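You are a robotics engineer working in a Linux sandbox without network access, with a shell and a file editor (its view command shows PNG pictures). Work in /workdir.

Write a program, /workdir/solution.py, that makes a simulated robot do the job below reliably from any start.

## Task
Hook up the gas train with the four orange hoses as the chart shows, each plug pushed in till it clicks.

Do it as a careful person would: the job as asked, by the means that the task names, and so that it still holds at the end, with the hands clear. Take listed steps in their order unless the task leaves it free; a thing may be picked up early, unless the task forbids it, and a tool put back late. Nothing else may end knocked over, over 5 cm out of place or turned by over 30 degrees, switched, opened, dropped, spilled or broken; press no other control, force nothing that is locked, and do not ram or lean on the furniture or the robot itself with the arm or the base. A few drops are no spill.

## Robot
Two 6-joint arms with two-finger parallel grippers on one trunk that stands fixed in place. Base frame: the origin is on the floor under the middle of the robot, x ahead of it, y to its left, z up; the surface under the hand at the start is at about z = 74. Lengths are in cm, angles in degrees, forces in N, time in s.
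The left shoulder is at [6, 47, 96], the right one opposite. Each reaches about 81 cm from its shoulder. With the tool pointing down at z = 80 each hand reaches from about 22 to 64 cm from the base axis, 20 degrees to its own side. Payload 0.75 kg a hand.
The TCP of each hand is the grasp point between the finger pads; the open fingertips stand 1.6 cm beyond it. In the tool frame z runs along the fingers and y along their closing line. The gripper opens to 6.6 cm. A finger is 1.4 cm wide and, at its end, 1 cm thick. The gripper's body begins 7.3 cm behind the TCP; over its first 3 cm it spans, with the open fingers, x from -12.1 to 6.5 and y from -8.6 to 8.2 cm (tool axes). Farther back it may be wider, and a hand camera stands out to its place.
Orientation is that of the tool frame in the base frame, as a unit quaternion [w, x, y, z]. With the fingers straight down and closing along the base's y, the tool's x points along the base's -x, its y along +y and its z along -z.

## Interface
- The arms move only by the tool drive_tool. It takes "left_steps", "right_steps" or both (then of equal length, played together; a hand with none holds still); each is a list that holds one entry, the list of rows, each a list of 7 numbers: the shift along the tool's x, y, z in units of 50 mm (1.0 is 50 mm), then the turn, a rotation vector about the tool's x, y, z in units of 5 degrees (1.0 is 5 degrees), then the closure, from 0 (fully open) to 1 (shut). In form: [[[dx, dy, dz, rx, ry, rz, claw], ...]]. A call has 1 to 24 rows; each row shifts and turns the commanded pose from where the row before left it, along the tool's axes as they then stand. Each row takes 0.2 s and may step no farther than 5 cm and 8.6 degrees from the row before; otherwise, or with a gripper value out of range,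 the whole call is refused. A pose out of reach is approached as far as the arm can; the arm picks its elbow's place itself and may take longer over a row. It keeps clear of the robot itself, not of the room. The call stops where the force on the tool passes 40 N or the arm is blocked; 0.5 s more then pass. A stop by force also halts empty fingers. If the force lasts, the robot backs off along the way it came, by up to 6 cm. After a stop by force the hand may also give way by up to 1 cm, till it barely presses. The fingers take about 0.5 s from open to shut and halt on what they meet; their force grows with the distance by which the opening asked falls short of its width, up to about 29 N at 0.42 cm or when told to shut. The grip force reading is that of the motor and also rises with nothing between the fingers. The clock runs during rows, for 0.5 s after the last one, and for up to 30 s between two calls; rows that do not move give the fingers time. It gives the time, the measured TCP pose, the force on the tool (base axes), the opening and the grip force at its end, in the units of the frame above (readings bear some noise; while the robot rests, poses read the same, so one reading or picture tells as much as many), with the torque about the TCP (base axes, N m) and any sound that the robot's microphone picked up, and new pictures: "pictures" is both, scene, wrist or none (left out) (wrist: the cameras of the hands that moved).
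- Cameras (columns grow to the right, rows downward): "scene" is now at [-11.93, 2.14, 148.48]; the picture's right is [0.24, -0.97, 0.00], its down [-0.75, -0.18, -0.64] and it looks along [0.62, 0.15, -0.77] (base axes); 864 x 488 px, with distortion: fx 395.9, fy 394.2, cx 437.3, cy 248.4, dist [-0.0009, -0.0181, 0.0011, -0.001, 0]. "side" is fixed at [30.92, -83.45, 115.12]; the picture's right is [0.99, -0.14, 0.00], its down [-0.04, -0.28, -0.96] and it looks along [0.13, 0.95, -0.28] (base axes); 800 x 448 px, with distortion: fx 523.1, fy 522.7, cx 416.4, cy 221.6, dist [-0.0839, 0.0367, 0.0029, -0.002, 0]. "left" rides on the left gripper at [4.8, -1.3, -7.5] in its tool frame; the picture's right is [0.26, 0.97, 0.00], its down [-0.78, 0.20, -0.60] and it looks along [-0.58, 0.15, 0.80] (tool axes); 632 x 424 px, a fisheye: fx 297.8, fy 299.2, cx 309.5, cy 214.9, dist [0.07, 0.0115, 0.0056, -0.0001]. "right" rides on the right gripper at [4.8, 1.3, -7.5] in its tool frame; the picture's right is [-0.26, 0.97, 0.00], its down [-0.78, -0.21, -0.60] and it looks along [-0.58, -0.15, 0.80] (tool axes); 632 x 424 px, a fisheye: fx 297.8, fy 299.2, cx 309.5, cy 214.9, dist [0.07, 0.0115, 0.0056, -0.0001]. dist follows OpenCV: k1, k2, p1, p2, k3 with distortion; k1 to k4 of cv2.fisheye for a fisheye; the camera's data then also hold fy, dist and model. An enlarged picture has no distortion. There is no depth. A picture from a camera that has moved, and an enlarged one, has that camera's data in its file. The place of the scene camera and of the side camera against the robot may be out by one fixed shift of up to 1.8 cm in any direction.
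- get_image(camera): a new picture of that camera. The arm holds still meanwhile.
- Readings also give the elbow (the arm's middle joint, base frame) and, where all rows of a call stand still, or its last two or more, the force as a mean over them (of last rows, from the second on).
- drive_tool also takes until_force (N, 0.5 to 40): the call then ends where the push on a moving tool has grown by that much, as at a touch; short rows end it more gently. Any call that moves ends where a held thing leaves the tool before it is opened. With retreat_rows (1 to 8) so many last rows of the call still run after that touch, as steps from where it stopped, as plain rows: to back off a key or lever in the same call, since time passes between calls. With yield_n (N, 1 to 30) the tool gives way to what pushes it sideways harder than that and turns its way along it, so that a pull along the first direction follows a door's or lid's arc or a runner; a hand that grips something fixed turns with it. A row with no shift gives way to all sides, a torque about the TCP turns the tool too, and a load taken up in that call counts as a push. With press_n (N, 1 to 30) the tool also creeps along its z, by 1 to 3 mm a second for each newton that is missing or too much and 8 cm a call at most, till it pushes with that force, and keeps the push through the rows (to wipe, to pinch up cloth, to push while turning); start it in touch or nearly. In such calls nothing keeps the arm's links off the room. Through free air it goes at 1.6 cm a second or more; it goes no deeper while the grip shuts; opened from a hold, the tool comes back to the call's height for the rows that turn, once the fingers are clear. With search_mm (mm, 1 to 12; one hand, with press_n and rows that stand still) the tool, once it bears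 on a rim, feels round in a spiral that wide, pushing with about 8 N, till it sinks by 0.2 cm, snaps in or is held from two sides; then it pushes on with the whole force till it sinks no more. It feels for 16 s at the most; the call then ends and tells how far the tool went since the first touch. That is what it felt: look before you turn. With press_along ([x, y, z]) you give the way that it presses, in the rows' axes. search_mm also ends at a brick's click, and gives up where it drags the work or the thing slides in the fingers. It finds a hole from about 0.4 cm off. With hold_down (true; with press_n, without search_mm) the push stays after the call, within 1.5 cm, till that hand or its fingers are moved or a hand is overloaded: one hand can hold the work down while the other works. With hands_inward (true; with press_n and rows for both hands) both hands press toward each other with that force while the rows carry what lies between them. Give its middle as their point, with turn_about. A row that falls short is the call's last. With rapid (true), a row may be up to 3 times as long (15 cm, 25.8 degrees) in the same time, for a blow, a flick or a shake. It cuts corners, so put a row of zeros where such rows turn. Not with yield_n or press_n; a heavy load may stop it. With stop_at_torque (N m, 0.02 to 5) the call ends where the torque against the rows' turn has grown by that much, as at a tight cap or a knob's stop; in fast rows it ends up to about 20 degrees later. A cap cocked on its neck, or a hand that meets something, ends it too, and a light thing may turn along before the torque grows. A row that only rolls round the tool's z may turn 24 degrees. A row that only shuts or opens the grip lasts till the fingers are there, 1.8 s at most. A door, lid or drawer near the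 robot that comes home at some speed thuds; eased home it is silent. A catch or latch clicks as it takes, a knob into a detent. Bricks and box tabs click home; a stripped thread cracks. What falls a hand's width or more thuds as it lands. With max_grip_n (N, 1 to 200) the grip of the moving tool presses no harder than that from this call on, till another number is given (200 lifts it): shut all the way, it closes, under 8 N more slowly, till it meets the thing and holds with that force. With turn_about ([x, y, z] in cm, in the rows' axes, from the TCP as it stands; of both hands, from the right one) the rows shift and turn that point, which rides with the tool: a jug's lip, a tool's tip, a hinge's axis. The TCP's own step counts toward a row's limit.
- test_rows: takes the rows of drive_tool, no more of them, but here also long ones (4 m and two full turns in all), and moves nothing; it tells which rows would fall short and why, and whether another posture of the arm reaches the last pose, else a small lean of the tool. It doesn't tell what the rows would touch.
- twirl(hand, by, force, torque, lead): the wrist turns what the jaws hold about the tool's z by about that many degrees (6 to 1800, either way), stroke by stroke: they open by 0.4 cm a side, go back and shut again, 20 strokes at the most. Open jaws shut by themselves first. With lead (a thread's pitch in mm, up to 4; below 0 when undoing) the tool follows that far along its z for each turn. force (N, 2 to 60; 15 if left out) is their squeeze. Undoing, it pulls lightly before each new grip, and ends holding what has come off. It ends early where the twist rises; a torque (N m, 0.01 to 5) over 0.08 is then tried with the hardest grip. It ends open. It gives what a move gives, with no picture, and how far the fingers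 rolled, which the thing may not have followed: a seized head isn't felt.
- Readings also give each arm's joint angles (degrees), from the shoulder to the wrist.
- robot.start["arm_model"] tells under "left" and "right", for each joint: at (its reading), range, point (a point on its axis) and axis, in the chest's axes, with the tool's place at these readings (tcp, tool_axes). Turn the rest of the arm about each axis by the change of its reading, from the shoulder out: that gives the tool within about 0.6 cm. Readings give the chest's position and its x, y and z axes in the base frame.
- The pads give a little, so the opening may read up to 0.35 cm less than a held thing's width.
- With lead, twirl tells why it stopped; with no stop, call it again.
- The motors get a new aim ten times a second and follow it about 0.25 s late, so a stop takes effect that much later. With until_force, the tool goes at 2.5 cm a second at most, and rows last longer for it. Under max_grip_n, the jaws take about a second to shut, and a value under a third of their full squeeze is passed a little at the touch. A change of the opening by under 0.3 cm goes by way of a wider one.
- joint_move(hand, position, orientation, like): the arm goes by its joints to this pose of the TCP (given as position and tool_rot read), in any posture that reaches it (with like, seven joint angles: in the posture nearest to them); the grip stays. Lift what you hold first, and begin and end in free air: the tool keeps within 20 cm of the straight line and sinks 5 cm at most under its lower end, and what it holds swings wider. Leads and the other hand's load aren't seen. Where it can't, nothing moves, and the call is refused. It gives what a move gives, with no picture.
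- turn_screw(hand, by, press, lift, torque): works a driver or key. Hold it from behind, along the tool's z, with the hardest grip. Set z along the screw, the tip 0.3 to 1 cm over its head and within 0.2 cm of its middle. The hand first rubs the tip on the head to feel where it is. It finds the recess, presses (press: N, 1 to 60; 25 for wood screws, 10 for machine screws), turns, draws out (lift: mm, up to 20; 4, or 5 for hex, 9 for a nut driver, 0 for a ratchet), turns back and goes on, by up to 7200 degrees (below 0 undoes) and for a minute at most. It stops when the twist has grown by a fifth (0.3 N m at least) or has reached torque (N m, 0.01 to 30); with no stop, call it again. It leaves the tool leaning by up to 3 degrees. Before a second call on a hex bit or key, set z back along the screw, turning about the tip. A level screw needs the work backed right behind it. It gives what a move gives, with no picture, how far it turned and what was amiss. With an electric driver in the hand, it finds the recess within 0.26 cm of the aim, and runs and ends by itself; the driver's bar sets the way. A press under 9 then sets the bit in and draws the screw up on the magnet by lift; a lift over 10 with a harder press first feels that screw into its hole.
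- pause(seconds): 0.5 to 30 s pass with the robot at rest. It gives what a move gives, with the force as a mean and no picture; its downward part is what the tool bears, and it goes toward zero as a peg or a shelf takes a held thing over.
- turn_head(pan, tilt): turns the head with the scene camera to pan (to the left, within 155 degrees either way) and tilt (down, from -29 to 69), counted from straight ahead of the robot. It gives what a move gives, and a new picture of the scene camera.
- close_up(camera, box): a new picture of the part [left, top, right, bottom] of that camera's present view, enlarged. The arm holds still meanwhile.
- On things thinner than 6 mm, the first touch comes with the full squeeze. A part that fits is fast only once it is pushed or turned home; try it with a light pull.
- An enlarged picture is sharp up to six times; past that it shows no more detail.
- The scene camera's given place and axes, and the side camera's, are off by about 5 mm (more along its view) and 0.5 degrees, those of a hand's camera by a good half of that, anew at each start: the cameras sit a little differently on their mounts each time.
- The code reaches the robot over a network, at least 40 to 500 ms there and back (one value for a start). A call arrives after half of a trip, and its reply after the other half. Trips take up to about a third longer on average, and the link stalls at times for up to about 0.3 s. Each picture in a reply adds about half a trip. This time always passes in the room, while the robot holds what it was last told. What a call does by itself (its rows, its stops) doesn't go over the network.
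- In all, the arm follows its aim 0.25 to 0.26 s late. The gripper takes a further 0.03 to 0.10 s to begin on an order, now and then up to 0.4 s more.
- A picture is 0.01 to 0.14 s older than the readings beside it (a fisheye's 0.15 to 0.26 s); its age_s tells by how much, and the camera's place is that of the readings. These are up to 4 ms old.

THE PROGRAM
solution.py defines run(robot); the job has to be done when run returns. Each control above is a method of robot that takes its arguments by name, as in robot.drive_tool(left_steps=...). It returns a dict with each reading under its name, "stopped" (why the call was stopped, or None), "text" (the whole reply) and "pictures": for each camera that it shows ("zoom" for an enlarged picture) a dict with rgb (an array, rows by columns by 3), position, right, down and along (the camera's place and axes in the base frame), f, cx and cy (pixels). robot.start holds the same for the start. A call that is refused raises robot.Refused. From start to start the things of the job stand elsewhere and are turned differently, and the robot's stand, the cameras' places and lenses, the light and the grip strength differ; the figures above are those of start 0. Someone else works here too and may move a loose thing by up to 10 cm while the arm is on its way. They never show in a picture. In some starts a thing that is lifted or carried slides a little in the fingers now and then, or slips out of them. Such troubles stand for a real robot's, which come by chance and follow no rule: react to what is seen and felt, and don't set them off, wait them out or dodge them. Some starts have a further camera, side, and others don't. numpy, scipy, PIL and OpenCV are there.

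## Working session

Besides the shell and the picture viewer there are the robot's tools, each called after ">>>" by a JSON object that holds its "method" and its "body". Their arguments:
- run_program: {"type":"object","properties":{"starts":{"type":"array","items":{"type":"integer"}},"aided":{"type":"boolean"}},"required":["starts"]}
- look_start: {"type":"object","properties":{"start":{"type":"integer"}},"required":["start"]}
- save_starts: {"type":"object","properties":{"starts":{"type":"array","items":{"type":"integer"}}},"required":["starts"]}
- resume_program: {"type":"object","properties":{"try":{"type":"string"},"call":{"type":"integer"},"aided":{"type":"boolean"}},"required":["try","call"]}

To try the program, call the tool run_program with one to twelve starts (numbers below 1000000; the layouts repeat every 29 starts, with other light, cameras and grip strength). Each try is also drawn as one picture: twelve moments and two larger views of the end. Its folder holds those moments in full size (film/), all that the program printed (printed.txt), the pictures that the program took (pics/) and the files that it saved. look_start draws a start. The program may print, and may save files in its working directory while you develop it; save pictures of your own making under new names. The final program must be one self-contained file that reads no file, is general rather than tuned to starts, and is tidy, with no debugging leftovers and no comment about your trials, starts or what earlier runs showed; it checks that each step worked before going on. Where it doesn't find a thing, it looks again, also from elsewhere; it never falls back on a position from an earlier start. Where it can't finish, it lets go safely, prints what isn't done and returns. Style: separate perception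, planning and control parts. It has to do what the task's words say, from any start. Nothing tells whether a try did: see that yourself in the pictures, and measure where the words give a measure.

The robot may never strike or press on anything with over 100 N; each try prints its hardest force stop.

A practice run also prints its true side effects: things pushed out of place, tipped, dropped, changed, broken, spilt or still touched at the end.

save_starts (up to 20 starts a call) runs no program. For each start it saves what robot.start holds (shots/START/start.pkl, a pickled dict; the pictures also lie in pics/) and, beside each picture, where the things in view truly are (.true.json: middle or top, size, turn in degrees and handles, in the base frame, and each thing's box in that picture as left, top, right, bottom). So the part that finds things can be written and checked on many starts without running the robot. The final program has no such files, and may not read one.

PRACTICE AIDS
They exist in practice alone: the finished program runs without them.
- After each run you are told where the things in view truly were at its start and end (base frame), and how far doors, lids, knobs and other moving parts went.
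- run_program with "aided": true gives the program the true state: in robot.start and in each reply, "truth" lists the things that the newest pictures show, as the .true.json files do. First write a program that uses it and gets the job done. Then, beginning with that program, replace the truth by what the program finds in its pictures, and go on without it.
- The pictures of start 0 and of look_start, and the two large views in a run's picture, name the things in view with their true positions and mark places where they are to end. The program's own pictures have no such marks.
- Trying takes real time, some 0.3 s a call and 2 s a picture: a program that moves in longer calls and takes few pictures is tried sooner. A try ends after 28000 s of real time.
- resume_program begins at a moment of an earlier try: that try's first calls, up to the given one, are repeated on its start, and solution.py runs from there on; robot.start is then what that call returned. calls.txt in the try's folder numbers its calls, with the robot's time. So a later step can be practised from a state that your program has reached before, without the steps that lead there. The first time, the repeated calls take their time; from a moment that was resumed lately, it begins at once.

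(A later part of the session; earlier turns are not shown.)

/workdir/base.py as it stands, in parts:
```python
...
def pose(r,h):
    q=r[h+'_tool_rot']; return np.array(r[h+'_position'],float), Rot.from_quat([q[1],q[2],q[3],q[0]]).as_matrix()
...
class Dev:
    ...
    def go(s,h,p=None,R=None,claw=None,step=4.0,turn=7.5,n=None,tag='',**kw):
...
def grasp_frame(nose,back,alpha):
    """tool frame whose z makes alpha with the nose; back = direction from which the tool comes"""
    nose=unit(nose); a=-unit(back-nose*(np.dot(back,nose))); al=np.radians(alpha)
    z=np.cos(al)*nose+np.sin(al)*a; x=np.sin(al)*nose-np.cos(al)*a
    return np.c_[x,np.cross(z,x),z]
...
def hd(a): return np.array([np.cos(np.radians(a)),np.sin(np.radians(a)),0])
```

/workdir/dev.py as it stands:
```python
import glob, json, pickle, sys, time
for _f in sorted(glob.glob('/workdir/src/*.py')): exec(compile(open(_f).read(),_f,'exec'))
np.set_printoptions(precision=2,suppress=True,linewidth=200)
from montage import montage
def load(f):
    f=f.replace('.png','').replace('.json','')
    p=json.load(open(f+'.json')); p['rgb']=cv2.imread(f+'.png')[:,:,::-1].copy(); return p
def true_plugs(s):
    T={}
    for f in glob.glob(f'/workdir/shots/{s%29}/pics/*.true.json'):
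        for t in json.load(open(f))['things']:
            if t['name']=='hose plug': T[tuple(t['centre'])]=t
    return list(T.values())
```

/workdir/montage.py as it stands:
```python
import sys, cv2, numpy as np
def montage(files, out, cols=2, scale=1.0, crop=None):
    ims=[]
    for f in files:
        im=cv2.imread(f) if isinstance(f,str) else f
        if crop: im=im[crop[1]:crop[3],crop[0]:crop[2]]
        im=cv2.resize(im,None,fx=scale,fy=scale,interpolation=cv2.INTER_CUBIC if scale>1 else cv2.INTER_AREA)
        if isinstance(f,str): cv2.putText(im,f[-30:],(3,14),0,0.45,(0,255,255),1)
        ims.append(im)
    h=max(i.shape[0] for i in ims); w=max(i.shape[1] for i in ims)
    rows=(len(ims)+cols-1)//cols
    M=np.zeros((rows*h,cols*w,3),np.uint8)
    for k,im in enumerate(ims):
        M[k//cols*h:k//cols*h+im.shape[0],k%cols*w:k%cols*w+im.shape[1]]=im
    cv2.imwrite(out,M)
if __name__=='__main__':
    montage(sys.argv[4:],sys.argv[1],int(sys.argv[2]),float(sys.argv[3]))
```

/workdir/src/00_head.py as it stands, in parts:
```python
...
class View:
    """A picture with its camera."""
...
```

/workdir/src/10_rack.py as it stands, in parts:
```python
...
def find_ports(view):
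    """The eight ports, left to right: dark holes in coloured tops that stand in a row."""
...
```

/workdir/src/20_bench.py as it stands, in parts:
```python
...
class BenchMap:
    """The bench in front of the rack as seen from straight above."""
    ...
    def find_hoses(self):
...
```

View /workdir/start0/pics/000_scene.png

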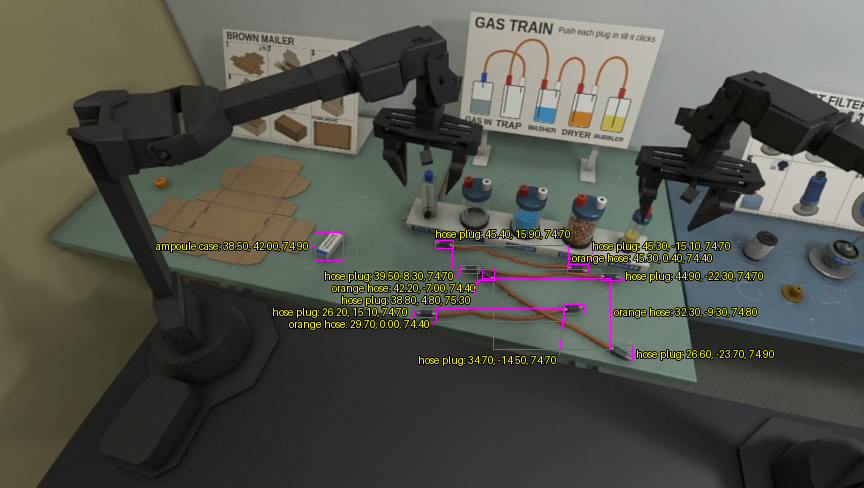

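```bash
cd /workdir; ls runs/005_start6 runs/005_start6/pics runs/006_start6 runs/006_start6/pics; cat runs/005_start6/printed.txt | cut -c1-260; cat runs/005_start6/calls.txt | cut -c1-150
```

```text
runs/005_start6:
calls.txt
film
film.png
pics
printed.txt
solution.py

runs/005_start6/pics:
000_left.json
000_left.png
000_right.json
000_right.png
000_scene.json
000_scene.png
000_side.json
000_side.png
002_right.json
002_right.png
002_scene.json
002_scene.png
003_right.json
003_right.png
003_scene.json
003_scene.png
004_zoom.json
004_zoom.png
005_zoom.json
005_zoom.png
006_right.json
006_right.png
007_right.json
007_right.png
008_zoom.json
008_zoom.png
011_right.json
011_right.png
012_zoom.json
012_zoom.png
013_right.json
013_right.png
013_scene.json
013_scene.png
014_zoom.json
014_zoom.png
015_right.json
015_right.png
015_scene.json
015_scene.png
016_zoom.json
016_zoom.png
017_right.json
017_right.png
017_scene.json
017_scene.png
018_zoom.json
018_zoom.png
019_zoom.json
019_zoom.png
020_right.json
020_right.png
020_scene.json
020_scene.png
021_zoom.json
021_zoom.png

runs/006_start6:
calls.txt
film
film.png
pics
printed.txt
solution.py

runs/006_start6/pics:
024_right.json
024_right.png
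024_scene.json
024_scene.png
030_scene.json
030_scene.png
032_scene.json
032_scene.png
034_scene.json
034_scene.png
036_scene.json
036_scene.png
039_scene.json
039_scene.png
042_scene.json
042_scene.png
044_scene.json
044_scene.png
046_scene.json
046_scene.png
048_scene.json
048_scene.png
051_scene.json
051_scene.png
054_scene.json
054_scene.png
056_scene.json
056_scene.png
058_scene.json
058_scene.png
060_scene.json
060_scene.png
063_scene.json
063_scene.png
066_scene.json
066_scene.png
068_scene.json
068_scene.png
070_scene.json
070_scene.png
072_scene.json
072_scene.png
075_scene.json
075_scene.png
078_scene.json
078_scene.png
080_scene.json
080_scene.png
082_scene.json
082_scene.png
084_scene.json
084_scene.png
087_scene.json
087_scene.png
090_scene.json
090_scene.png
092_scene.json
092_scene.png
094_scene.json
094_scene.png
096_scene.json
096_scene.png
099_scene.json
099_scene.png
102_scene.json
102_scene.png
104_scene.json
104_scene.png
106_scene.json
106_scene.png
108_scene.json
108_scene.png
110_scene.json
110_scene.png
<class 'list'>
    [39.7, 23.2, 74.7] -173.0 90
    [43.7, -7.6, 74.7] -173.0 90
    [38.6, 8.6, 74.7] -174.0 90
    [41.9, -22.3, 74.7] -174.0 90
    [34.9, 5.1, 74.7] -178.0 90
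    [36.0, -25.9, 74.7] -178.0 90
    [27.7, 0.8, 74.7] -178.0 90
    [28.5, -30.2, 74.7] -178.0 90
 1.7 left [ 33.12  29.78 104.99] err [ 0.12 -0.22 -0.01] [-0.46 -0.11  0.12] F [3.7, -2.5, 1.4] w 6.61 0.1 [32.5, -6.6, 0.0, 99.5, -0.2, 88.0, 32.4] None []
 5.1 right [ 35.66 -18.96  89.76] err [-0.11  0.29  0.49] [ 0.93 -0.25 -0.17] F [0.1, 0.5, 1.3] w 3.59 0.1 [52.2, 30.1, 0.0, 83.1, -18.3, 90.0, -35.8] None []
 6.8 right [ 35.94 -22.23  80.82] err [0.05 0.52 0.61] [0.9  0.1  0.49] F [0.6, 0.9, 2.5] w 3.59 0.0 [49.4, 35.1, 0.0, 93.9, -20.2, 74.2, -33.6] None []
 8.9 right [ 36.15 -24.19  77.87] err [0.2  0.31 0.7 ] [0.92 0.08 0.41] F [-0.1, 0.1, 2.2] w 3.59 0.2 [47.5, 36.9, 0.0, 97.8, -21.6, 68.4, -32.7] None []
 11.1 right [ 35.87 -24.5   75.89] err [-0.11  0.75  1.01] [0.76 0.23 0.37] F [-1.1, -0.9, -0.8] w 3.59 0.2 [47.5, 39.1, 0.0, 98.6, -22.1, 65.8, -31.6] stopped in row 5 (right hand): the force on the tool changed by as much as was asked; the commanded pose now
 12.6 right [ 35.85 -24.65  75.97] err [-0.02 -0.15 -0.22] [-0.51  0.15 -0.04] F [1.6, 0.3, -2.2] w 3.59 0.0 [47.5, 39.1, 0.0, 98.6, -22.2, 66.2, -31.6] None []
 13.8 right [ 35.82 -24.65  75.97] err [-0.05 -0.15 -0.22] [-0.36  0.27 -0.24] F [0.4, 1.4, -0.4] w 1.58 32.5 [47.5, 39.1, 0.0, 98.6, -22.1, 66.2, -31.6] None []
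 15.7 right [ 35.75 -24.77  81.58] err [-0.12 -0.27 -0.61] [-0.77  0.31 -0.33] F [1.7, 2.6, -2.8] w 1.58 33.0 [47.5, 31.9, 0.0, 98.6, -21.1, 73.4, -34.3] None []
    [39.7, 23.2, 74.7] -173.0 90
    [43.7, -7.6, 74.7] -173.0 90
    [38.6, 8.6, 74.7] -174.0 90
    [41.9, -22.3, 74.7] -174.0 90
    [34.9, 4.3, 74.8] -179.0 84
    [35.7, -26.1, 80.4] -179.0 91
    [27.7, 0.8, 74.7] -178.0 90
    [28.5, -30.2, 74.7] -178.0 90
 18.6 right [ 35.82 -19.86  93.15] err [-0.05 -0.36 -1.04] [-1.29  0.65 -0.93] F [-0.1, -0.6, -3.7] w 1.58 32.5 [51.4, 27.8, 0.0, 80.6, -18.7, 96.1, -38.3] None []
    [39.7, 23.2, 74.7] -173.0 90
    [43.7, -7.6, 74.7] -173.0 90
    [38.6, 8.6, 74.7] -174.0 90
    [41.9, -22.3, 74.7] -174.0 90
    [35.0, 4.2, 75.6] -179.0 51
    [35.8, -21.2, 92.0] -180.0 91
    [27.7, 0.8, 74.7] -178.0 90
    [28.5, -30.2, 74.7] -178.0 90
 22.9 right [ 38.18 -10.02  97.24] err [ 0.18 -0.02  0.24] [-0.2  -0.46 -0.53] F [0.5, -0.1, 2.1] w 1.58 32.7 [41.7, 5.0, 0.0, 122.2, 106.2, 18.9, -118.6] None []
    [39.7, 23.2, 74.7] -173.0 90
    [43.7, -7.6, 74.7] -173.0 90
    [38.6, 8.6, 74.7] -174.0 90
    [41.9, -22.3, 74.7] -174.0 90
    [43.7, 9.6, 87.4] 177.0 26
    [38.5, -9.1, 95.6] 153.0 2
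    [27.7, 0.8, 74.7] -178.0 90
    [28.5, -30.2, 74.7] -178.0 90
 26.0 right [ 37.92 -10.11 106.8 ] err [-0.08 -0.11 -1.2 ] [-1.2   0.95 -0.25] F [0.0, -0.2, -3.1] w 1.58 33.2 [41.7, -3.8, 0.0, 111.4, 50.6, 24.0, -59.4] None []
    [39.7, 23.2, 74.7] -173.0 90
    [43.7, -7.6, 74.7] -173.0 90
    [38.6, 8.6, 74.7] -174.0 90
    [41.9, -22.3, 74.7] -174.0 90
    [48.5, 4.8, 94.9] 141.0 17
    [38.4, -9.1, 105.4] 153.0 3
    [27.7, 0.8, 74.7] -178.0 90
    [28.5, -30.2, 74.7] -178.0 90
1 1.7 s drive_tool
2 5.1 s drive_tool
3 6.8 s drive_tool
4 7.3 s close_up
5 7.8 s close_up
6 8.9 s drive_tool
7 11.1 s drive_tool
8 11.5 s close_up
9 12.6 s drive_tool
10 13.8 s drive_tool
11 14.2 s close_up
12 15.7 s drive_tool
13 16.3 s close_up
14 18.6 s drive_tool
15 19.2 s close_up
16 22.9 s drive_tool
17 23.4 s close_up
18 23.9 s close_up
19 26.0 s drive_tool
20 26.6 s close_up
```

```bash
cd /workdir; rm -f v/a.png; python3 montage.py v/a.png 2 0.8 runs/005_start6/pics/020_scene.png runs/005_start6/pics/020_right.png runs/005_start6/pics/021_zoom.png runs/005_start6/pics/018_zoom.png; tail -45 runs/005_start6/solution.py; python3 - <<'E'
from dev import *
v=View(load('runs/007_start6/pics/003_zoom')); P=find_ports(v); print(P)
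m=BenchMap([v],P[:,0].min()-5); H=m.find_hoses()
for h in H: print([p[0] for p in h.plugs])
E
```

```text
        p0,R0=s.cmd[h]; p=p0 if p is None else np.array(p,float); R=R0 if R is None else R
        if claw is not None: s.claw[h]=claw
        rows=rows_to(p0,R0,p,R,s.claw[h],step,turn,n)
        for i in range(0,len(rows),24):
            k=dict(kw)
            if i+24<len(rows): k.pop('pictures',None)
            s.r=s.robot.drive_tool(**{h+'_steps':[rows[i:i+24]]},**k)
            if s.r['stopped']: break
        s.cmd[h]=(p,R); s.show(h,tag)
        if s.r['stopped'] or 'press_n' in kw: s.cmd[h]=pose(s.r,h)
        return s.r
    def truth(s,name='hose plug'):
        for t in s.r.get('truth',[]) if not isinstance(s.r.get('truth'),dict) else s.r['truth']['things']:
            if t['name']==name: print('   ',t['centre'],t.get('yaw'),t.get('tilt'))
def grasp_frame(nose,back,alpha):
    """tool frame whose z makes alpha with the nose; back = direction from which the tool comes"""
    nose=unit(nose); a=-unit(back-nose*(np.dot(back,nose))); al=np.radians(alpha)
    z=np.cos(al)*nose+np.sin(al)*a; x=np.sin(al)*nose-np.cos(al)*a
    return np.c_[x,np.cross(z,x),z]
def run(robot):
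    d=Dev(robot); print(type(d.r['truth'])); d.truth()
    c=np.array([36.0,-25.9,74.75]); nose=unit([0.035,-1,0])
    R=grasp_frame(nose,np.array([0,0,1.]),60); z=R[:,2]
    d.go('left',[33,30,105])
    g=c-1.3*z
    d.go('right',g-12*z+[0,0,3],R,claw=0.45,pictures='both')
    d.go('right',g-5*z,pictures='both')
    robot.close_up(camera='right',box=[160,60,460,360])
    robot.close_up(camera='side',box=[300,180,600,448])
    d.go('right',g-1.5*z,pictures='wrist')
    d.go('right',g+[0,0,-1.0],until_force=6,step=0.5,pictures='wrist')
    robot.close_up(camera='side',box=[300,280,500,448])
    d.go('right',d.cmd['right'][0]+[0,0,0.3])
    d.go('right',claw=1,pictures='wrist')
    robot.close_up(camera='right',box=[210,110,410,310])
    d.go('right',d.cmd['right'][0]+[0,0,6],step=2,pictures='both'); d.truth()
    robot.close_up(camera='side',box=[250,180,600,448])
    d.go('right',d.cmd['right'][0]+[0,5,12],step=2,pictures='both'); d.truth()
    robot.close_up(camera='side',box=[200,100,600,448])
    R2=grasp_frame([0,0,-1.],np.array([-0.5,-1,0]),60)
    d.go('right',[38,-10,97],R2,step=2,pictures='both'); d.truth()
    robot.close_up(camera='side',box=[200,50,650,448])
    robot.close_up(camera='right',box=[210,60,410,260])
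    d.go('right',[38,-10,108],R2,step=2,pictures='both'); d.truth()
    robot.close_up(camera='side',box=[200,20,650,420])
[[ 54.4   21.01  90.6 ]
 [ 54.36  12.01  90.6 ]
 [ 54.34   8.01  90.6 ]
 [ 54.31   0.01  90.6 ]
 [ 54.29  -3.99  90.6 ]
 [ 54.26 -11.99  90.6 ]
 [ 54.24 -15.99  90.6 ]
 [ 54.2  -24.99  90.6 ]]
[array([ 30.6 , -30.38,  74.75]), array([29.88,  0.66, 74.75])]
[array([41.03,  8.51, 74.75]), array([ 44.22, -22.41,  74.75])]
[array([37.25,  4.99, 74.75]), array([ 38.26, -26.04,  74.75])]
[array([42.22, 23.38, 74.75]), array([46.12, -7.47, 74.75])]
```

View /workdir/v/a.png

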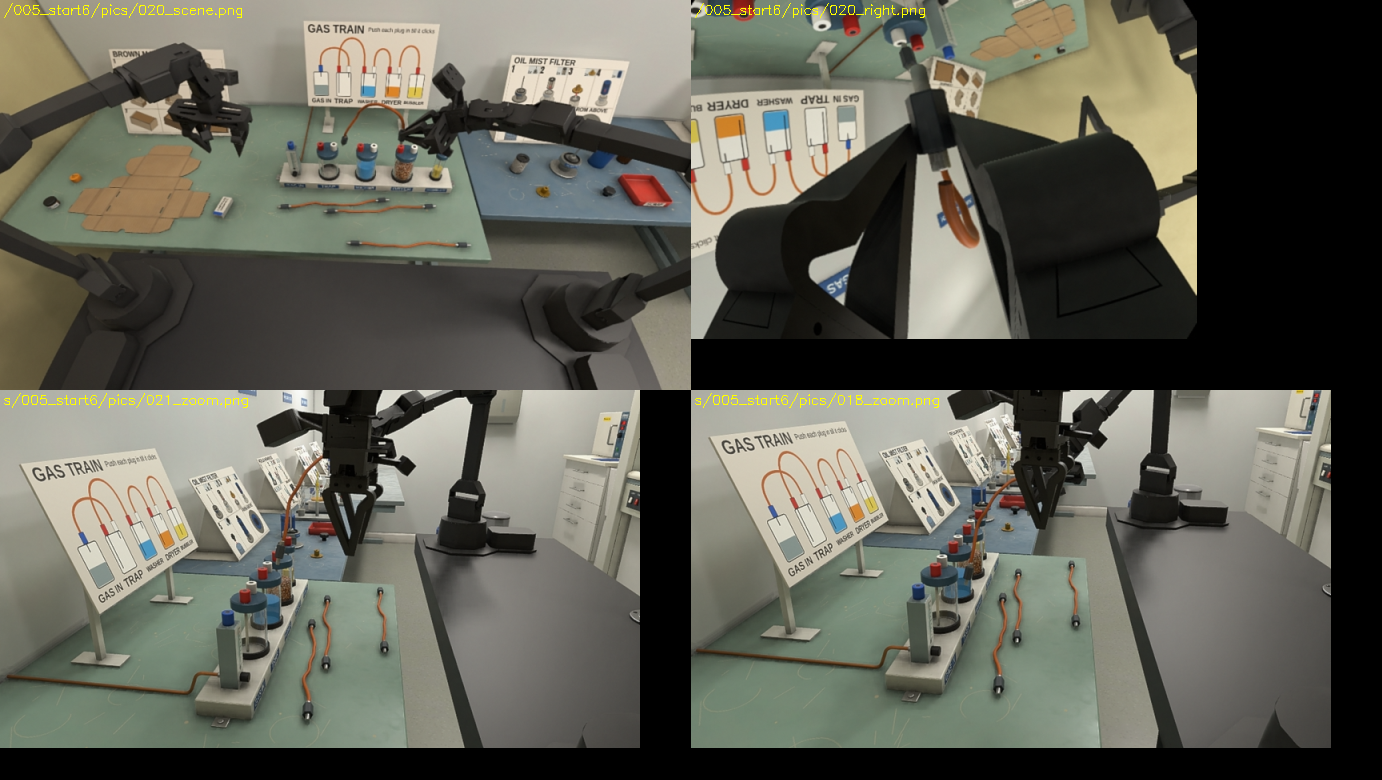

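```bash
cd /workdir; cat base.py > solution.py; cat >> solution.py <<'E'
def plugs(d):
    T=d.r['truth']; T=T['things'] if isinstance(T,dict) else T
    return [t for t in T if t['name']=='hose plug']
def held(d,h):
    p,_=pose(d.r,h); t=min(plugs(d),key=lambda t:np.linalg.norm(np.array(t['centre'])-p)); return np.array(t['centre']),t
def run(robot):
    d=Dev(robot); h='right'
    d.cmd[h]=(np.array([38,-10,108.]),grasp_frame([0,0,-1.],np.array([-0.5,-1,0]),60))
    R=grasp_frame([0,0,-1.],-hd(5),60)
    d.go(h,[46,-12,102],R,step=2)
    d.go(h,[50.8,-12,97.5],R,step=2,pictures='both')
    goal=np.array([52.0,-12.0,96.0])
    for z in (96,94.5,93.7):
        goal[2]=z
        for i in range(2):
            c,t=held(d,h); print('plug',c,t['yaw'],t['tilt'])
            d.go(h,d.cmd[h][0]+goal-c,step=1,pictures='wrist')
        c,t=held(d,h); print('plug',c,t['yaw'],t['tilt'])
        robot.close_up(camera='right',box=[200,0,380,180])
    robot.close_up(camera='side',box=[280,190,380,290])
    robot.close_up(camera='scene',box=[440,130,584,220])
E
```

```text
(no output)
```

>>> {"method": "resume_program", "body": {"try": "005_start6", "call": 19, "aided": true}}

```text
start 6: the program ran to its end; ended at 40 s after 13 calls; force stops 0; side effects: gt hose2 b is still touched; picture: runs/008_start6/film.png
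truly, at the start (base frame, cm): orange hose middle [41.7, 7.8, 74.4]; hose plug middle [39.7, 23.2, 74.7], turned -173.0 degrees; hose plug middle [43.7, -7.6, 74.7], turned -173.0 degrees; orange hose middle [40.2, -6.9, 74.4]; hose plug middle [38.6, 8.6, 74.7], turned -174.0 degrees; hose plug middle [41.9, -22.3, 74.7], turned -174.0 degrees; orange hose middle [35.5, -10.4, 74.4]; hose plug middle [34.9, 5.1, 74.7], turned -178.0 degrees; hose plug middle [36.0, -25.9, 74.7], turned -178.0 degrees; orange hose middle [28.1, -14.7, 74.4]; hose plug middle [27.7, 0.8, 74.7], turned -178.0 degrees; hose plug middle [28.5, -30.2, 74.7], turned -178.0 degrees; ampoule case middle [38.5, 42.0, 74.9], turned -10.0 degrees
truly, at the end (base frame, cm): orange hose middle [41.7, 7.8, 74.4]; hose plug middle [39.7, 23.2, 74.7], turned -173.0 degrees; hose plug middle [43.7, -7.6, 74.7], turned -173.0 degrees; orange hose middle [40.2, -6.9, 74.4]; hose plug middle [38.6, 8.6, 74.7], turned -174.0 degrees; hose plug middle [41.9, -22.3, 74.7], turned -174.0 degrees; orange hose middle [61.3, -11.5, 94.5]; hose plug middle [69.5, -10.9, 82.9], turned 96.0 degrees; hose plug middle [52.0, -12.0, 93.7], turned 96.0 degrees; orange hose middle [28.1, -14.7, 74.4]; hose plug middle [27.7, 0.8, 74.7], turned -178.0 degrees; hose plug middle [28.5, -30.2, 74.7], turned -178.0 degrees; ampoule case middle [38.5, 42.0, 74.9], turned -10.0 degrees; brown mailer right inner wall middle [39.8, 51.3, 74.1], turned to 0.0 degrees (shut 90.0, open 0.0); brown mailer right wall top middle [39.8, 54.5, 74.1], turned to 0.0 degrees (shut 90.0, open 0.0); brown mailer right outer wall middle [39.8, 57.7, 74.1], turned to -0.0 degrees (shut 90.0, open 0.0)
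truly, parts that move: brown mailer right inner wall turns from 90 (shut) to 0 (open) degrees: 0 at the start, 0 to 0 on the way, 0 at the end; brown mailer right wall top turns from 90 (shut) to 0 (open) degrees: 0 at the start, 0 to 0 on the way, 0 at the end; brown mailer right outer wall turns from 90 (shut) to 0 (open) degrees: -0 at the start, -0 to -0 on the way, -0 at the end
 28.8 right [ 45.9  -12.49 101.73] err [-0.1  -0.49 -0.27] [-1.05  0.15 -0.44] F [-2.4, -5.0, 0.8] w 1.56 33.0 [55.7, 13.5, 0.0, 100.0, -69.9, 46.2, 93.4] None []
 30.3 right [ 50.59 -12.33  96.98] err [-0.21 -0.33 -0.52] [-1.13  0.56 -0.34] F [-3.3, -4.4, 0.6] w 1.56 33.2 [50.7, 22.4, 0.0, 96.2, -75.1, 40.4, 97.9] None []
plug [ 51.3 -11.8  95.4] 96.0 3
 31.6 right [ 51.23 -12.57  97.32] err [-0.27 -0.37 -0.78] [-0.86  0.57 -0.58] F [-3.9, -3.8, -0.9] w 1.56 32.4 [49.8, 22.4, 0.0, 95.2, -74.3, 39.8, 96.6] None []
plug [ 52.  -12.1  95.7] 96.0 3
 32.7 right [ 51.34 -12.39  97.65] err [-0.16 -0.29 -0.75] [-0.82  0.67 -0.42] F [-3.4, -3.9, -2.1] w 1.56 32.4 [49.8, 22.4, 0.0, 94.5, -73.5, 39.9, 95.5] None []
plug [ 52.1 -11.9  96.1] 96.0 3
plug [ 52.1 -11.9  96.1] 96.0 3
 34.5 right [ 51.48 -12.28  96.94] err [ 0.08 -0.08  0.14] [-0.37 -0.08 -0.45] F [0.6, 0.4, 2.3] w 1.56 32.5 [49.8, 23.3, 0.0, 95.1, -76.2, 39.4, 98.9] None []
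plug [ 52.2 -11.8  95.4] 96.0 3
 35.6 right [ 51.26 -12.54  96.06] err [ 0.06 -0.14  0.16] [-0.37 -0.08 -0.45] F [0.6, 0.0, 2.3] w 1.56 33.0 [49.8, 23.5, 0.0, 96.6, -78.3, 39.0, 101.5] None []
plug [ 52.  -12.   94.5] 96.0 3
plug [ 52.  -12.   94.5] 96.0 3
 37.1 right [ 51.29 -12.54  95.45] err [ 0.09 -0.14  0.35] [-0.37 -0.08 -0.45] F [0.7, 0.8, 1.2] w 1.56 32.7 [49.8, 24.2, 0.0, 97.0, -79.6, 38.8, 103.1] None []
plug [ 52.  -12.   93.8] 96.0 3
 38.2 right [ 51.3  -12.54  95.3 ] err [ 0.1  -0.14  0.3 ] [-0.37 -0.08 -0.45] F [-0.5, 1.1, 2.3] w 1.56 32.5 [49.8, 24.3, 0.0, 97.0, -79.8, 38.8, 103.4] None []
plug [ 52.  -12.   93.7] 96.0 3
```

```bash
cd /workdir; ls runs/008_start6/pics; rm -f v/a.png; python3 montage.py v/a.png 3 0.75 runs/008_start6/pics/*zoom.png runs/008_start6/pics/029_right.png
```

```text
025_right.json
025_right.png
025_scene.json
025_scene.png
027_right.json
027_right.png
027_scene.json
027_scene.png
028_right.json
028_right.png
029_right.json
029_right.png
030_zoom.json
030_zoom.png
031_right.json
031_right.png
032_right.json
032_right.png
034_zoom.json
034_zoom.png
035_right.json
035_right.png
036_right.json
036_right.png
037_zoom.json
037_zoom.png
038_zoom.json
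038_zoom.png
039_zoom.json
039_zoom.png
```

View /workdir/v/a.png

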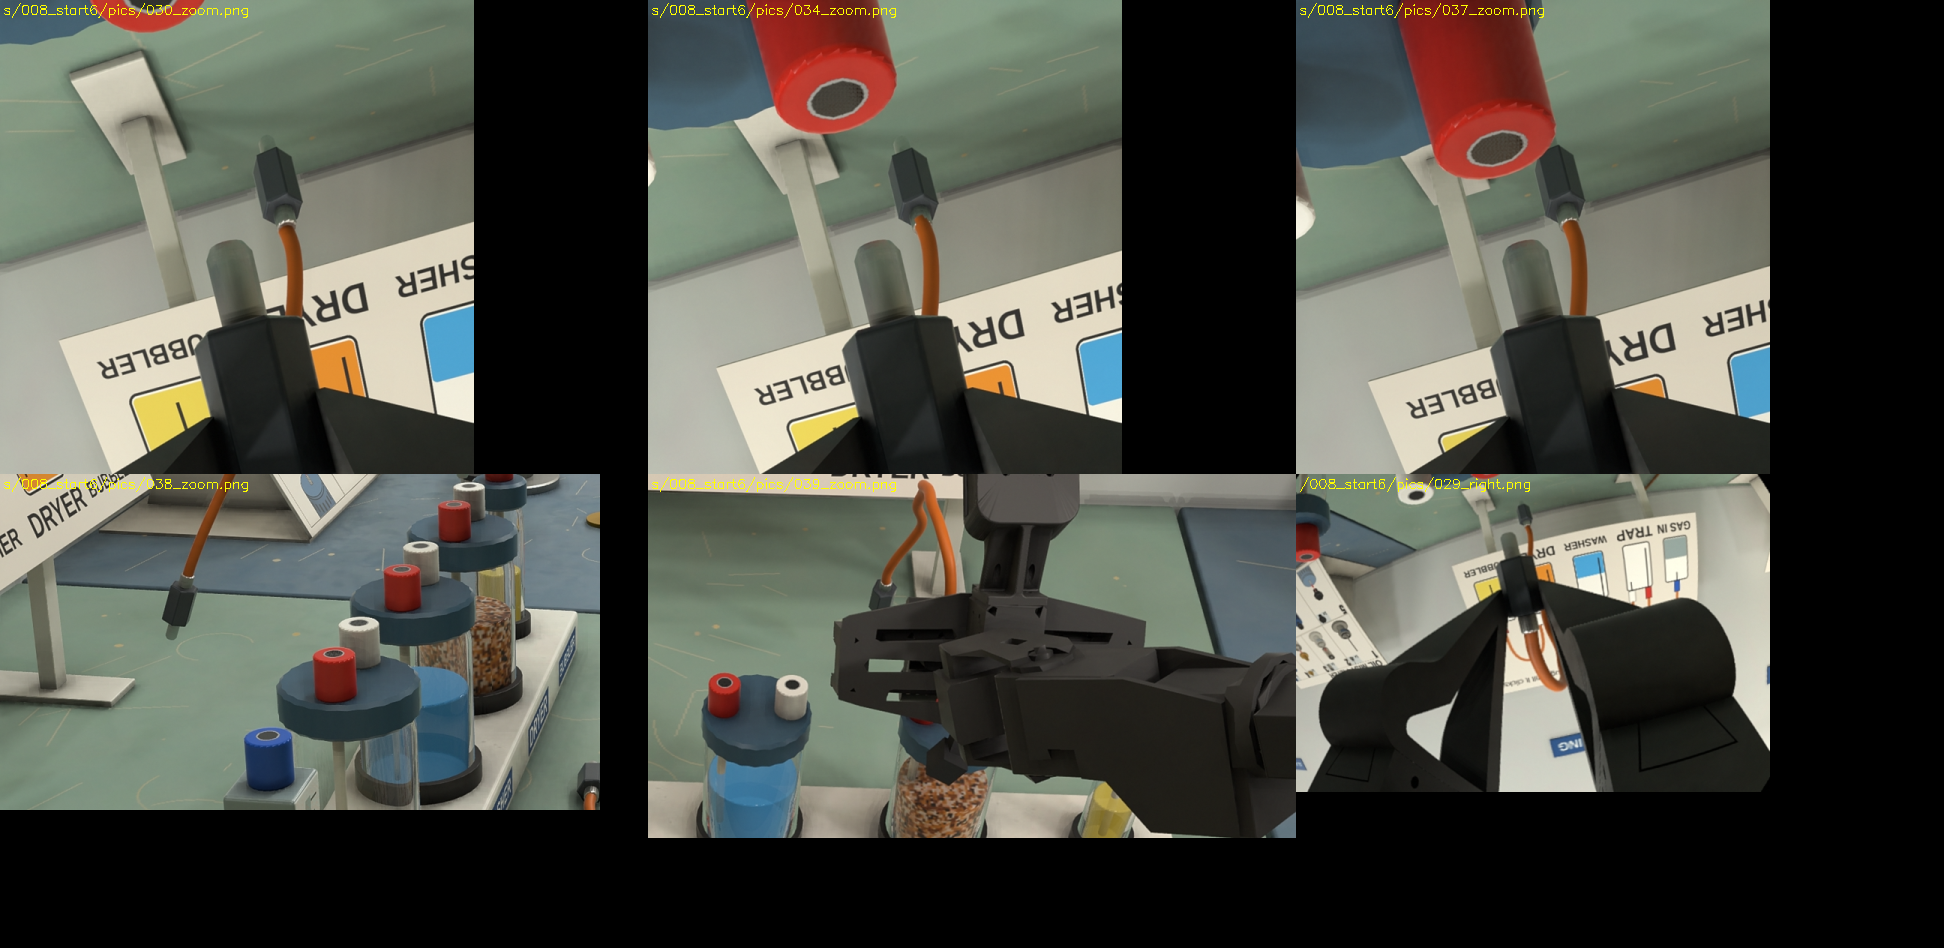

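```bash
cd /workdir; cat >> base.py <<'E'
def plugs(d):
    T=d.r['truth']; T=T['things'] if isinstance(T,dict) else T
    return [t for t in T if t['name']=='hose plug']
def held(d,h,pr=True):
    p,_=pose(d.r,h); t=min(plugs(d),key=lambda t:np.linalg.norm(np.array(t['centre'])-p))
    if pr: print('   plug',t['centre'],t['yaw'],t['tilt'])
    return np.array(t['centre']),t
E
cat base.py > solution.py; cat >> solution.py <<'E'
def run(robot):
    d=Dev(robot); h='right'
    R=grasp_frame([0,0,-1.],-hd(5),60)
    d.cmd[h]=(np.array([51.2,-12.4,95.0]),R); d.claw[h]=1
    d.go(h,d.cmd[h][0]+[0,0,-0.8],step=0.4,pictures='wrist'); held(d,h)
    robot.close_up(camera='right',box=[200,0,380,180])
    for i in range(6):
        d.go(h,d.cmd[h][0]+[0,0,-0.5],step=0.25,pictures='wrist'); held(d,h)
        if i%2: robot.close_up(camera='right',box=[200,0,380,180])
    for i in range(3):
        d.go(h,d.cmd[h][0]+[0,0,-1.0],step=0.25,pictures='wrist'); held(d,h)
    robot.close_up(camera='right',box=[200,0,380,180])
E
```

```text
(no output)
```

>>> {"method": "resume_program", "body": {"try": "008_start6", "call": 32, "aided": true}}

```text
start 6: the program ran to its end; ended at 56 s after 15 calls; force stops 0; side effects: gt hose2 b is still touched; picture: runs/009_start6/film.png
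truly, at the start (base frame, cm): orange hose middle [41.7, 7.8, 74.4]; hose plug middle [39.7, 23.2, 74.7], turned -173.0 degrees; hose plug middle [43.7, -7.6, 74.7], turned -173.0 degrees; orange hose middle [40.2, -6.9, 74.4]; hose plug middle [38.6, 8.6, 74.7], turned -174.0 degrees; hose plug middle [41.9, -22.3, 74.7], turned -174.0 degrees; orange hose middle [35.5, -10.4, 74.4]; hose plug middle [34.9, 5.1, 74.7], turned -178.0 degrees; hose plug middle [36.0, -25.9, 74.7], turned -178.0 degrees; orange hose middle [28.1, -14.7, 74.4]; hose plug middle [27.7, 0.8, 74.7], turned -178.0 degrees; hose plug middle [28.5, -30.2, 74.7], turned -178.0 degrees; ampoule case middle [38.5, 42.0, 74.9], turned -10.0 degrees
truly, at the end (base frame, cm): orange hose middle [41.7, 7.8, 74.4]; hose plug middle [39.7, 23.2, 74.7], turned -173.0 degrees; hose plug middle [43.7, -7.6, 74.7], turned -173.0 degrees; orange hose middle [40.2, -6.9, 74.4]; hose plug middle [38.6, 8.6, 74.7], turned -174.0 degrees; hose plug middle [41.9, -22.3, 74.7], turned -174.0 degrees; orange hose middle [62.8, -9.3, 90.3]; hose plug middle [69.8, -6.9, 77.8], turned 98.0 degrees; hose plug middle [53.2, -12.0, 91.3], turned 121.0 degrees; orange hose middle [28.1, -14.7, 74.4]; hose plug middle [27.7, 0.8, 74.7], turned -178.0 degrees; hose plug middle [28.5, -30.2, 74.7], turned -178.0 degrees; ampoule case middle [38.5, 42.0, 74.9], turned -10.0 degrees; brown mailer right inner wall middle [39.8, 51.3, 74.1], turned to 0.0 degrees (shut 90.0, open 0.0); brown mailer right wall top middle [39.8, 54.5, 74.1], turned to 0.0 degrees (shut 90.0, open 0.0); brown mailer right outer wall middle [39.8, 57.7, 74.1], turned to -0.0 degrees (shut 90.0, open 0.0)
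truly, parts that move: brown mailer right inner wall turns from 90 (shut) to 0 (open) degrees: 0 at the start, 0 to 0 on the way, 0 at the end; brown mailer right wall top turns from 90 (shut) to 0 (open) degrees: 0 at the start, 0 to 0 on the way, 0 at the end; brown mailer right outer wall turns from 90 (shut) to 0 (open) degrees: -0 at the start, -0 to -0 on the way, -0 at the end
 40.5 right [ 51.28 -12.66  94.48] err [ 0.08 -0.26  0.28] [-0.36 -0.07 -0.71] F [0.2, -0.1, 2.2] w 1.56 33.2 [49.7, 25.1, 0.0, 97.6, -81.3, 38.8, 105.6] None []
   plug [52.0, -12.1, 92.9] 95.0 3
 42.3 right [ 51.34 -12.54  93.89] err [ 0.14 -0.14  0.19] [-0.47 -0.08 -0.51] F [0.1, 0.0, 1.8] w 1.56 32.7 [49.8, 25.8, 0.0, 97.6, -82.2, 38.5, 106.5] None []
   plug [52.1, -12.0, 92.3] 96.0 3
 43.6 right [ 51.32 -12.55  93.62] err [ 0.12 -0.15  0.42] [-0.26 -0.33 -0.4 ] F [-2.0, -0.2, 4.5] w 1.56 33.2 [49.7, 26.1, 0.0, 98.0, -83.6, 38.4, 108.1] None []
   plug [52.1, -12.0, 92.0] 96.0 3
 45.3 right [ 51.44 -12.49  93.57] err [ 0.24 -0.09  0.87] [-0.03 -0.83 -0.54] F [-2.4, -1.4, 7.1] w 1.56 33.3 [49.8, 26.3, 0.0, 98.0, -84.8, 38.5, 109.4] None []
   plug [52.2, -12.0, 92.0] 96.0 3
 46.6 right [ 51.54 -12.46  93.57] err [ 0.34 -0.06  1.37] [-0.02 -1.24 -0.28] F [-1.8, -1.7, 9.1] w 1.56 32.8 [49.7, 26.5, 0.0, 98.0, -85.9, 38.6, 110.3] None []
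   plug [52.2, -11.9, 92.0] 96.0 4
 48.4 right [ 51.69 -12.4   93.53] err [0.49 0.   1.83] [ 0.16 -1.9  -0.32] F [-1.9, -1.3, 11.7] w 1.56 33.2 [49.7, 26.8, 0.0, 98.0, -87.1, 38.6, 111.5] None []
   plug [52.4, -11.9, 92.0] 98.0 6
 49.7 right [ 51.88 -12.4   93.48] err [0.68 0.   2.28] [ 0.34 -2.4  -0.37] F [-2.5, -3.4, 14.7] w 1.56 32.9 [49.5, 27.1, 0.0, 98.0, -88.4, 38.6, 112.7] None []
   plug [52.5, -11.9, 91.9] 99.0 8
 51.8 right [ 52.32 -12.62  92.9 ] err [ 1.12 -0.22  2.7 ] [ 0.69 -2.96 -0.7 ] F [1.4, -0.1, 14.9] w 1.57 33.7 [49.1, 28.1, 0.0, 98.0, -90.5, 38.6, 115.2] None []
   plug [52.9, -12.1, 91.4] 102.0 12
 53.5 right [ 52.46 -12.55  92.71] err [ 1.26 -0.15  3.51] [ 1.1  -3.77 -0.88] F [-1.5, -3.2, 19.6] w 1.48 33.1 [49.1, 28.7, 0.0, 98.0, -92.6, 39.0, 117.6] None []
   plug [53.1, -12.0, 91.3] 113.0 17
 55.2 right [ 52.59 -12.54  92.54] err [ 1.39 -0.14  4.34] [ 1.34 -4.43 -1.02] F [-7.5, -7.3, 25.3] w 1.36 33.2 [49.1, 29.2, 0.0, 98.1, -94.2, 39.5, 119.5] None []
   plug [53.2, -12.0, 91.3] 121.0 20
```

```bash
cd /workdir; ls runs/009_start6/pics | grep zoom.png; rm -f v/a.png; python3 montage.py v/a.png 3 0.75 runs/009_start6/pics/*zoom.png
```

```text
041_zoom.png
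044_zoom.png
047_zoom.png
051_zoom.png
054_zoom.png
059_zoom.png
```

View /workdir/v/a.png

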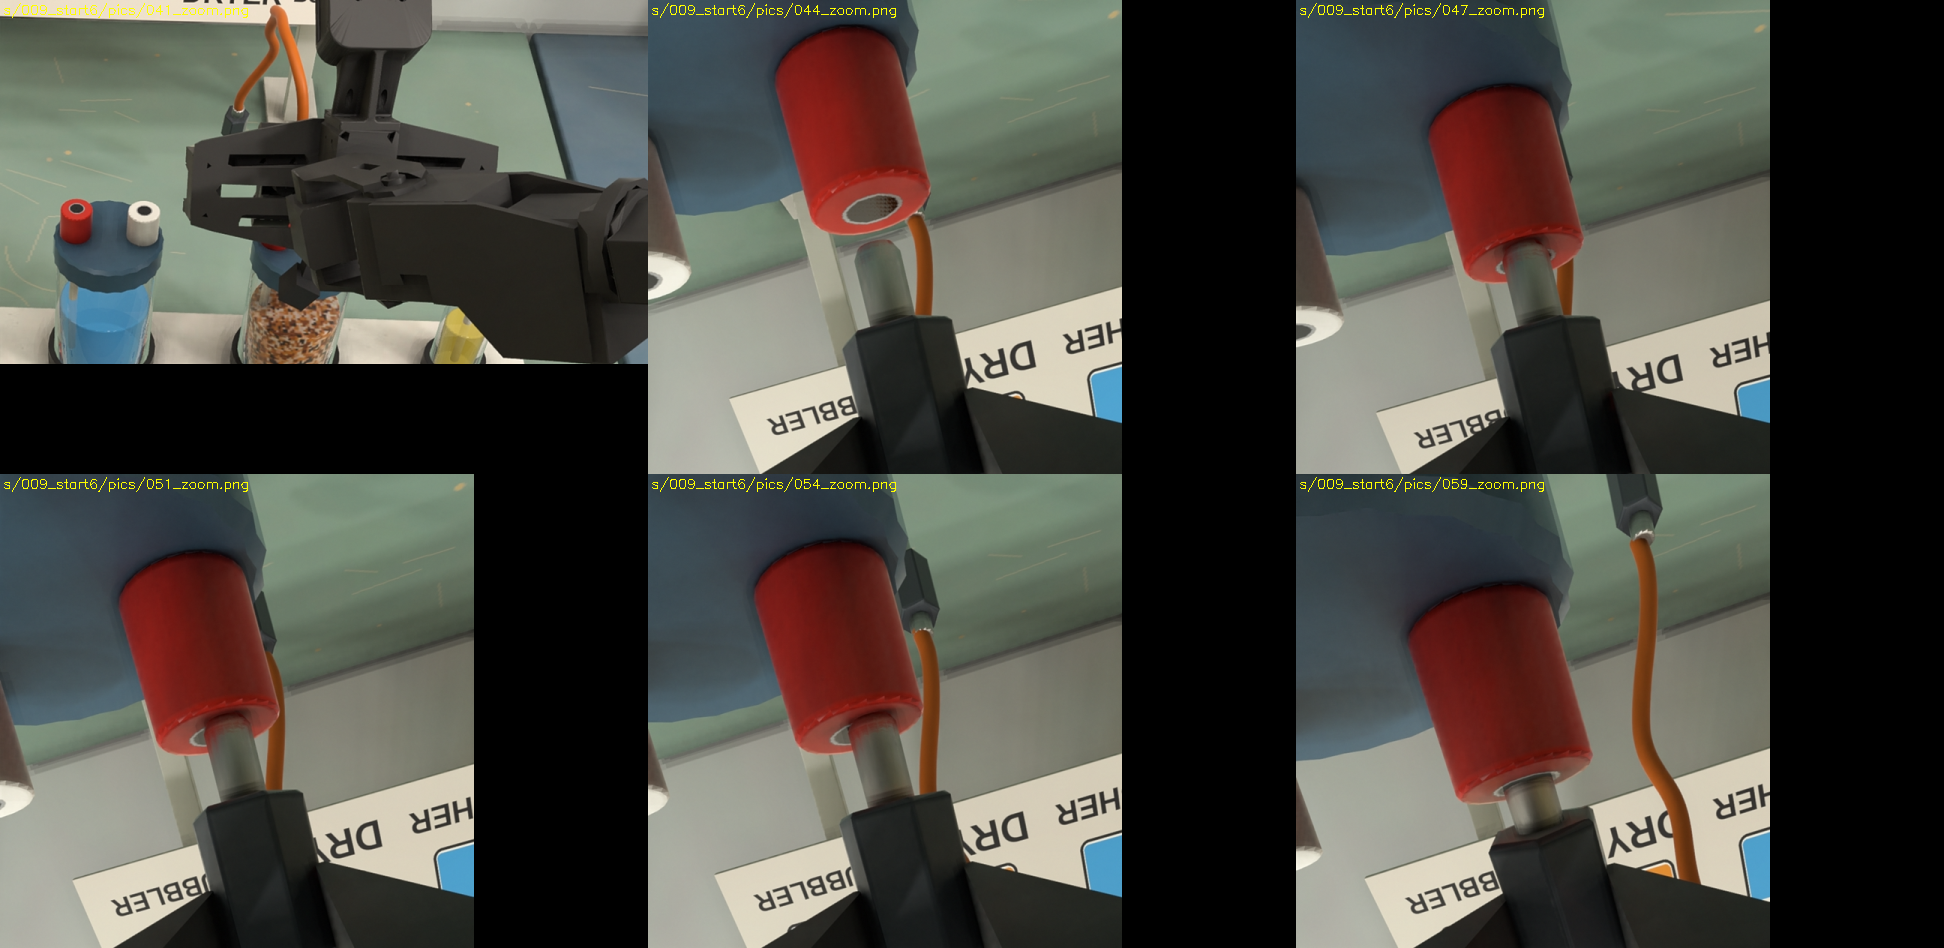

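```bash
cd /workdir; rm -f v/a.png; python3 - <<'E'
import cv2,numpy as np
a=cv2.imread('runs/009_start6/pics/044_zoom.png')[0:632,130:500]
b=cv2.imread('runs/008_start6/pics/034_zoom.png')[0:632,130:500]
im=np.hstack([a,b]); im=(255*(im/255.)**0.6).astype(np.uint8)
im=cv2.resize(im,None,fx=2,fy=2,interpolation=cv2.INTER_CUBIC)
cv2.imwrite('v/a.png',im)
E
cat runs/009_start6/pics/044_zoom.json
```

```text
{"position": [42.44, -12.08, 93.97], "right": [0.0545, 0.9751, 0.2148], "down": [-0.1141, -0.2077, 0.9715], "along": [0.992, -0.0775, 0.1], "f": 845.6, "cx": 385.3, "cy": 730.8, "age_s": 0.226}
```

View /workdir/v/a.png

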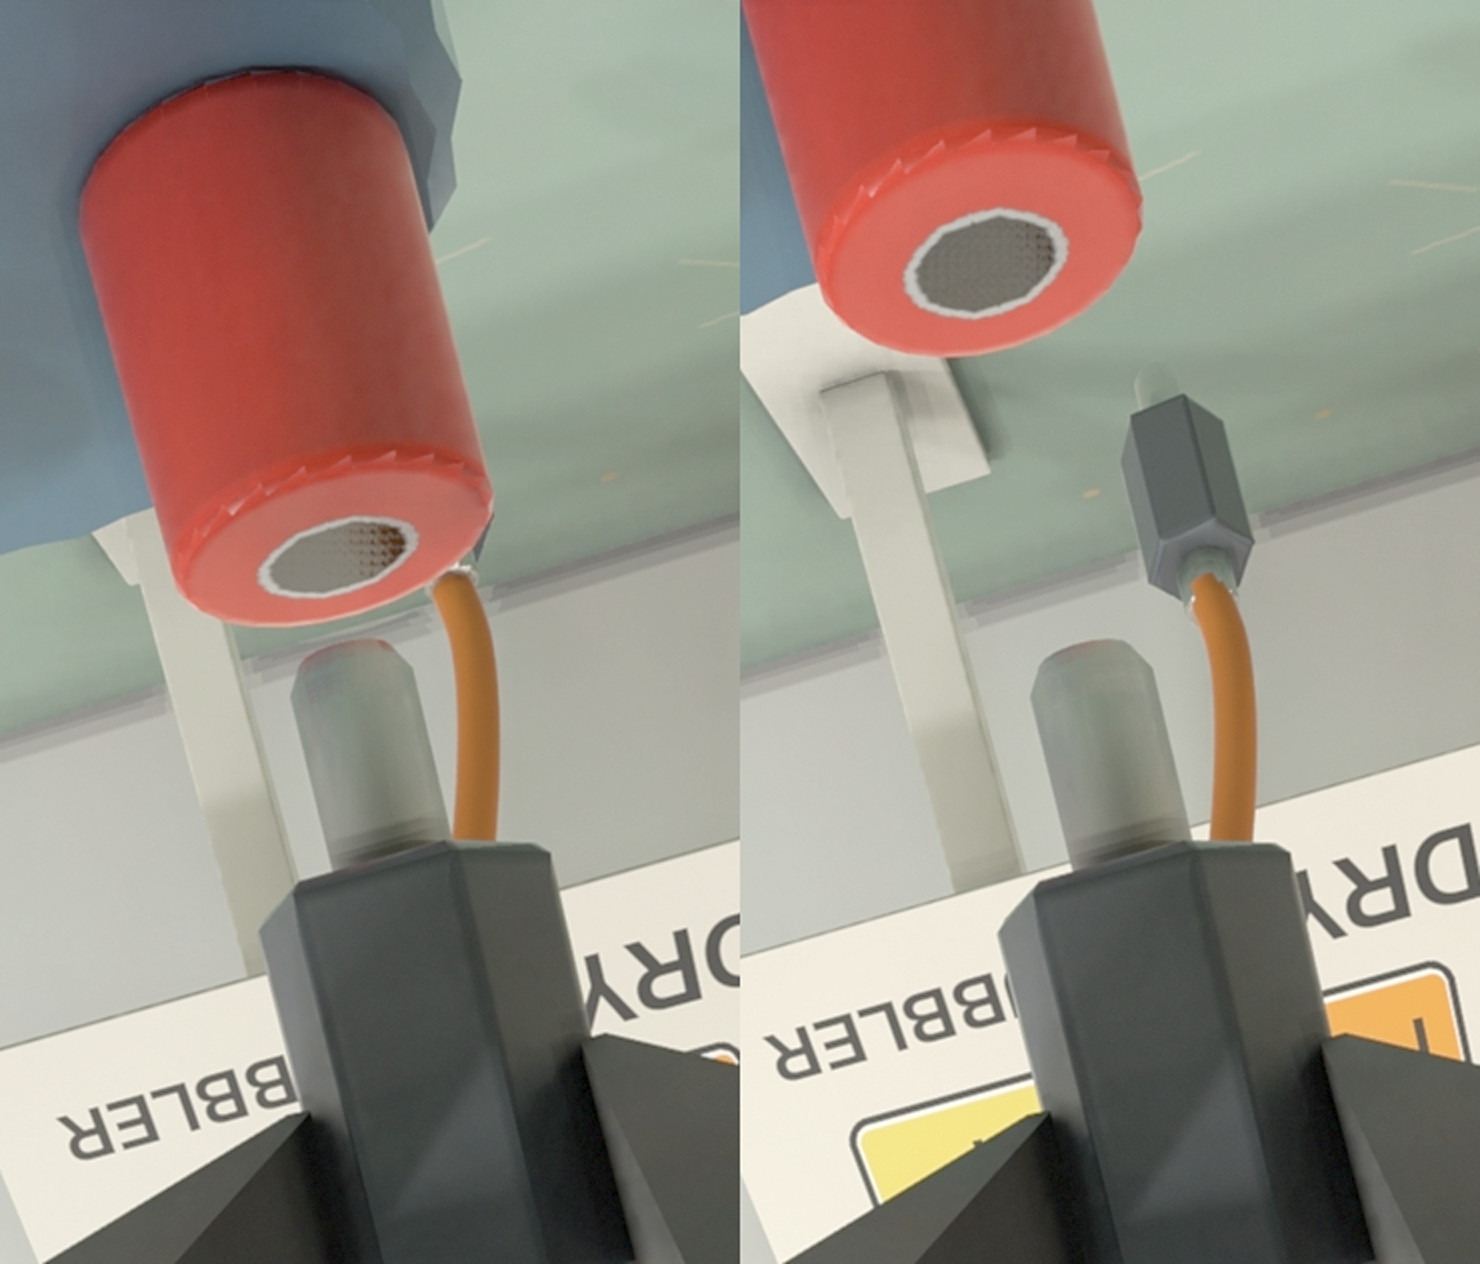

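```bash
cd /workdir; cat base.py > solution.py; cat >> solution.py <<'E'
def run(robot):
    d=Dev(robot); h='right'
    R=grasp_frame([0,0,-1.],-hd(5),60)
    d.cmd[h]=(np.array([51.2,-12.4,95.0]),R); d.claw[h]=1
    d.go(h,d.cmd[h][0]+[0.65,0,-0.4],step=0.4,pictures='wrist'); c,_=held(d,h)
    d.go(h,d.cmd[h][0]+[52.5-c[0],-12-c[1],-0.4],step=0.4,pictures='wrist'); c,_=held(d,h)
    robot.close_up(camera='right',box=[200,0,380,180])
    for i in range(10):
        d.go(h,d.cmd[h][0]+[0,0,-0.5],step=0.25,pictures='wrist'); held(d,h)
        if i%3==0: robot.close_up(camera='right',box=[200,0,380,180])
E
```

```text
(no output)
```

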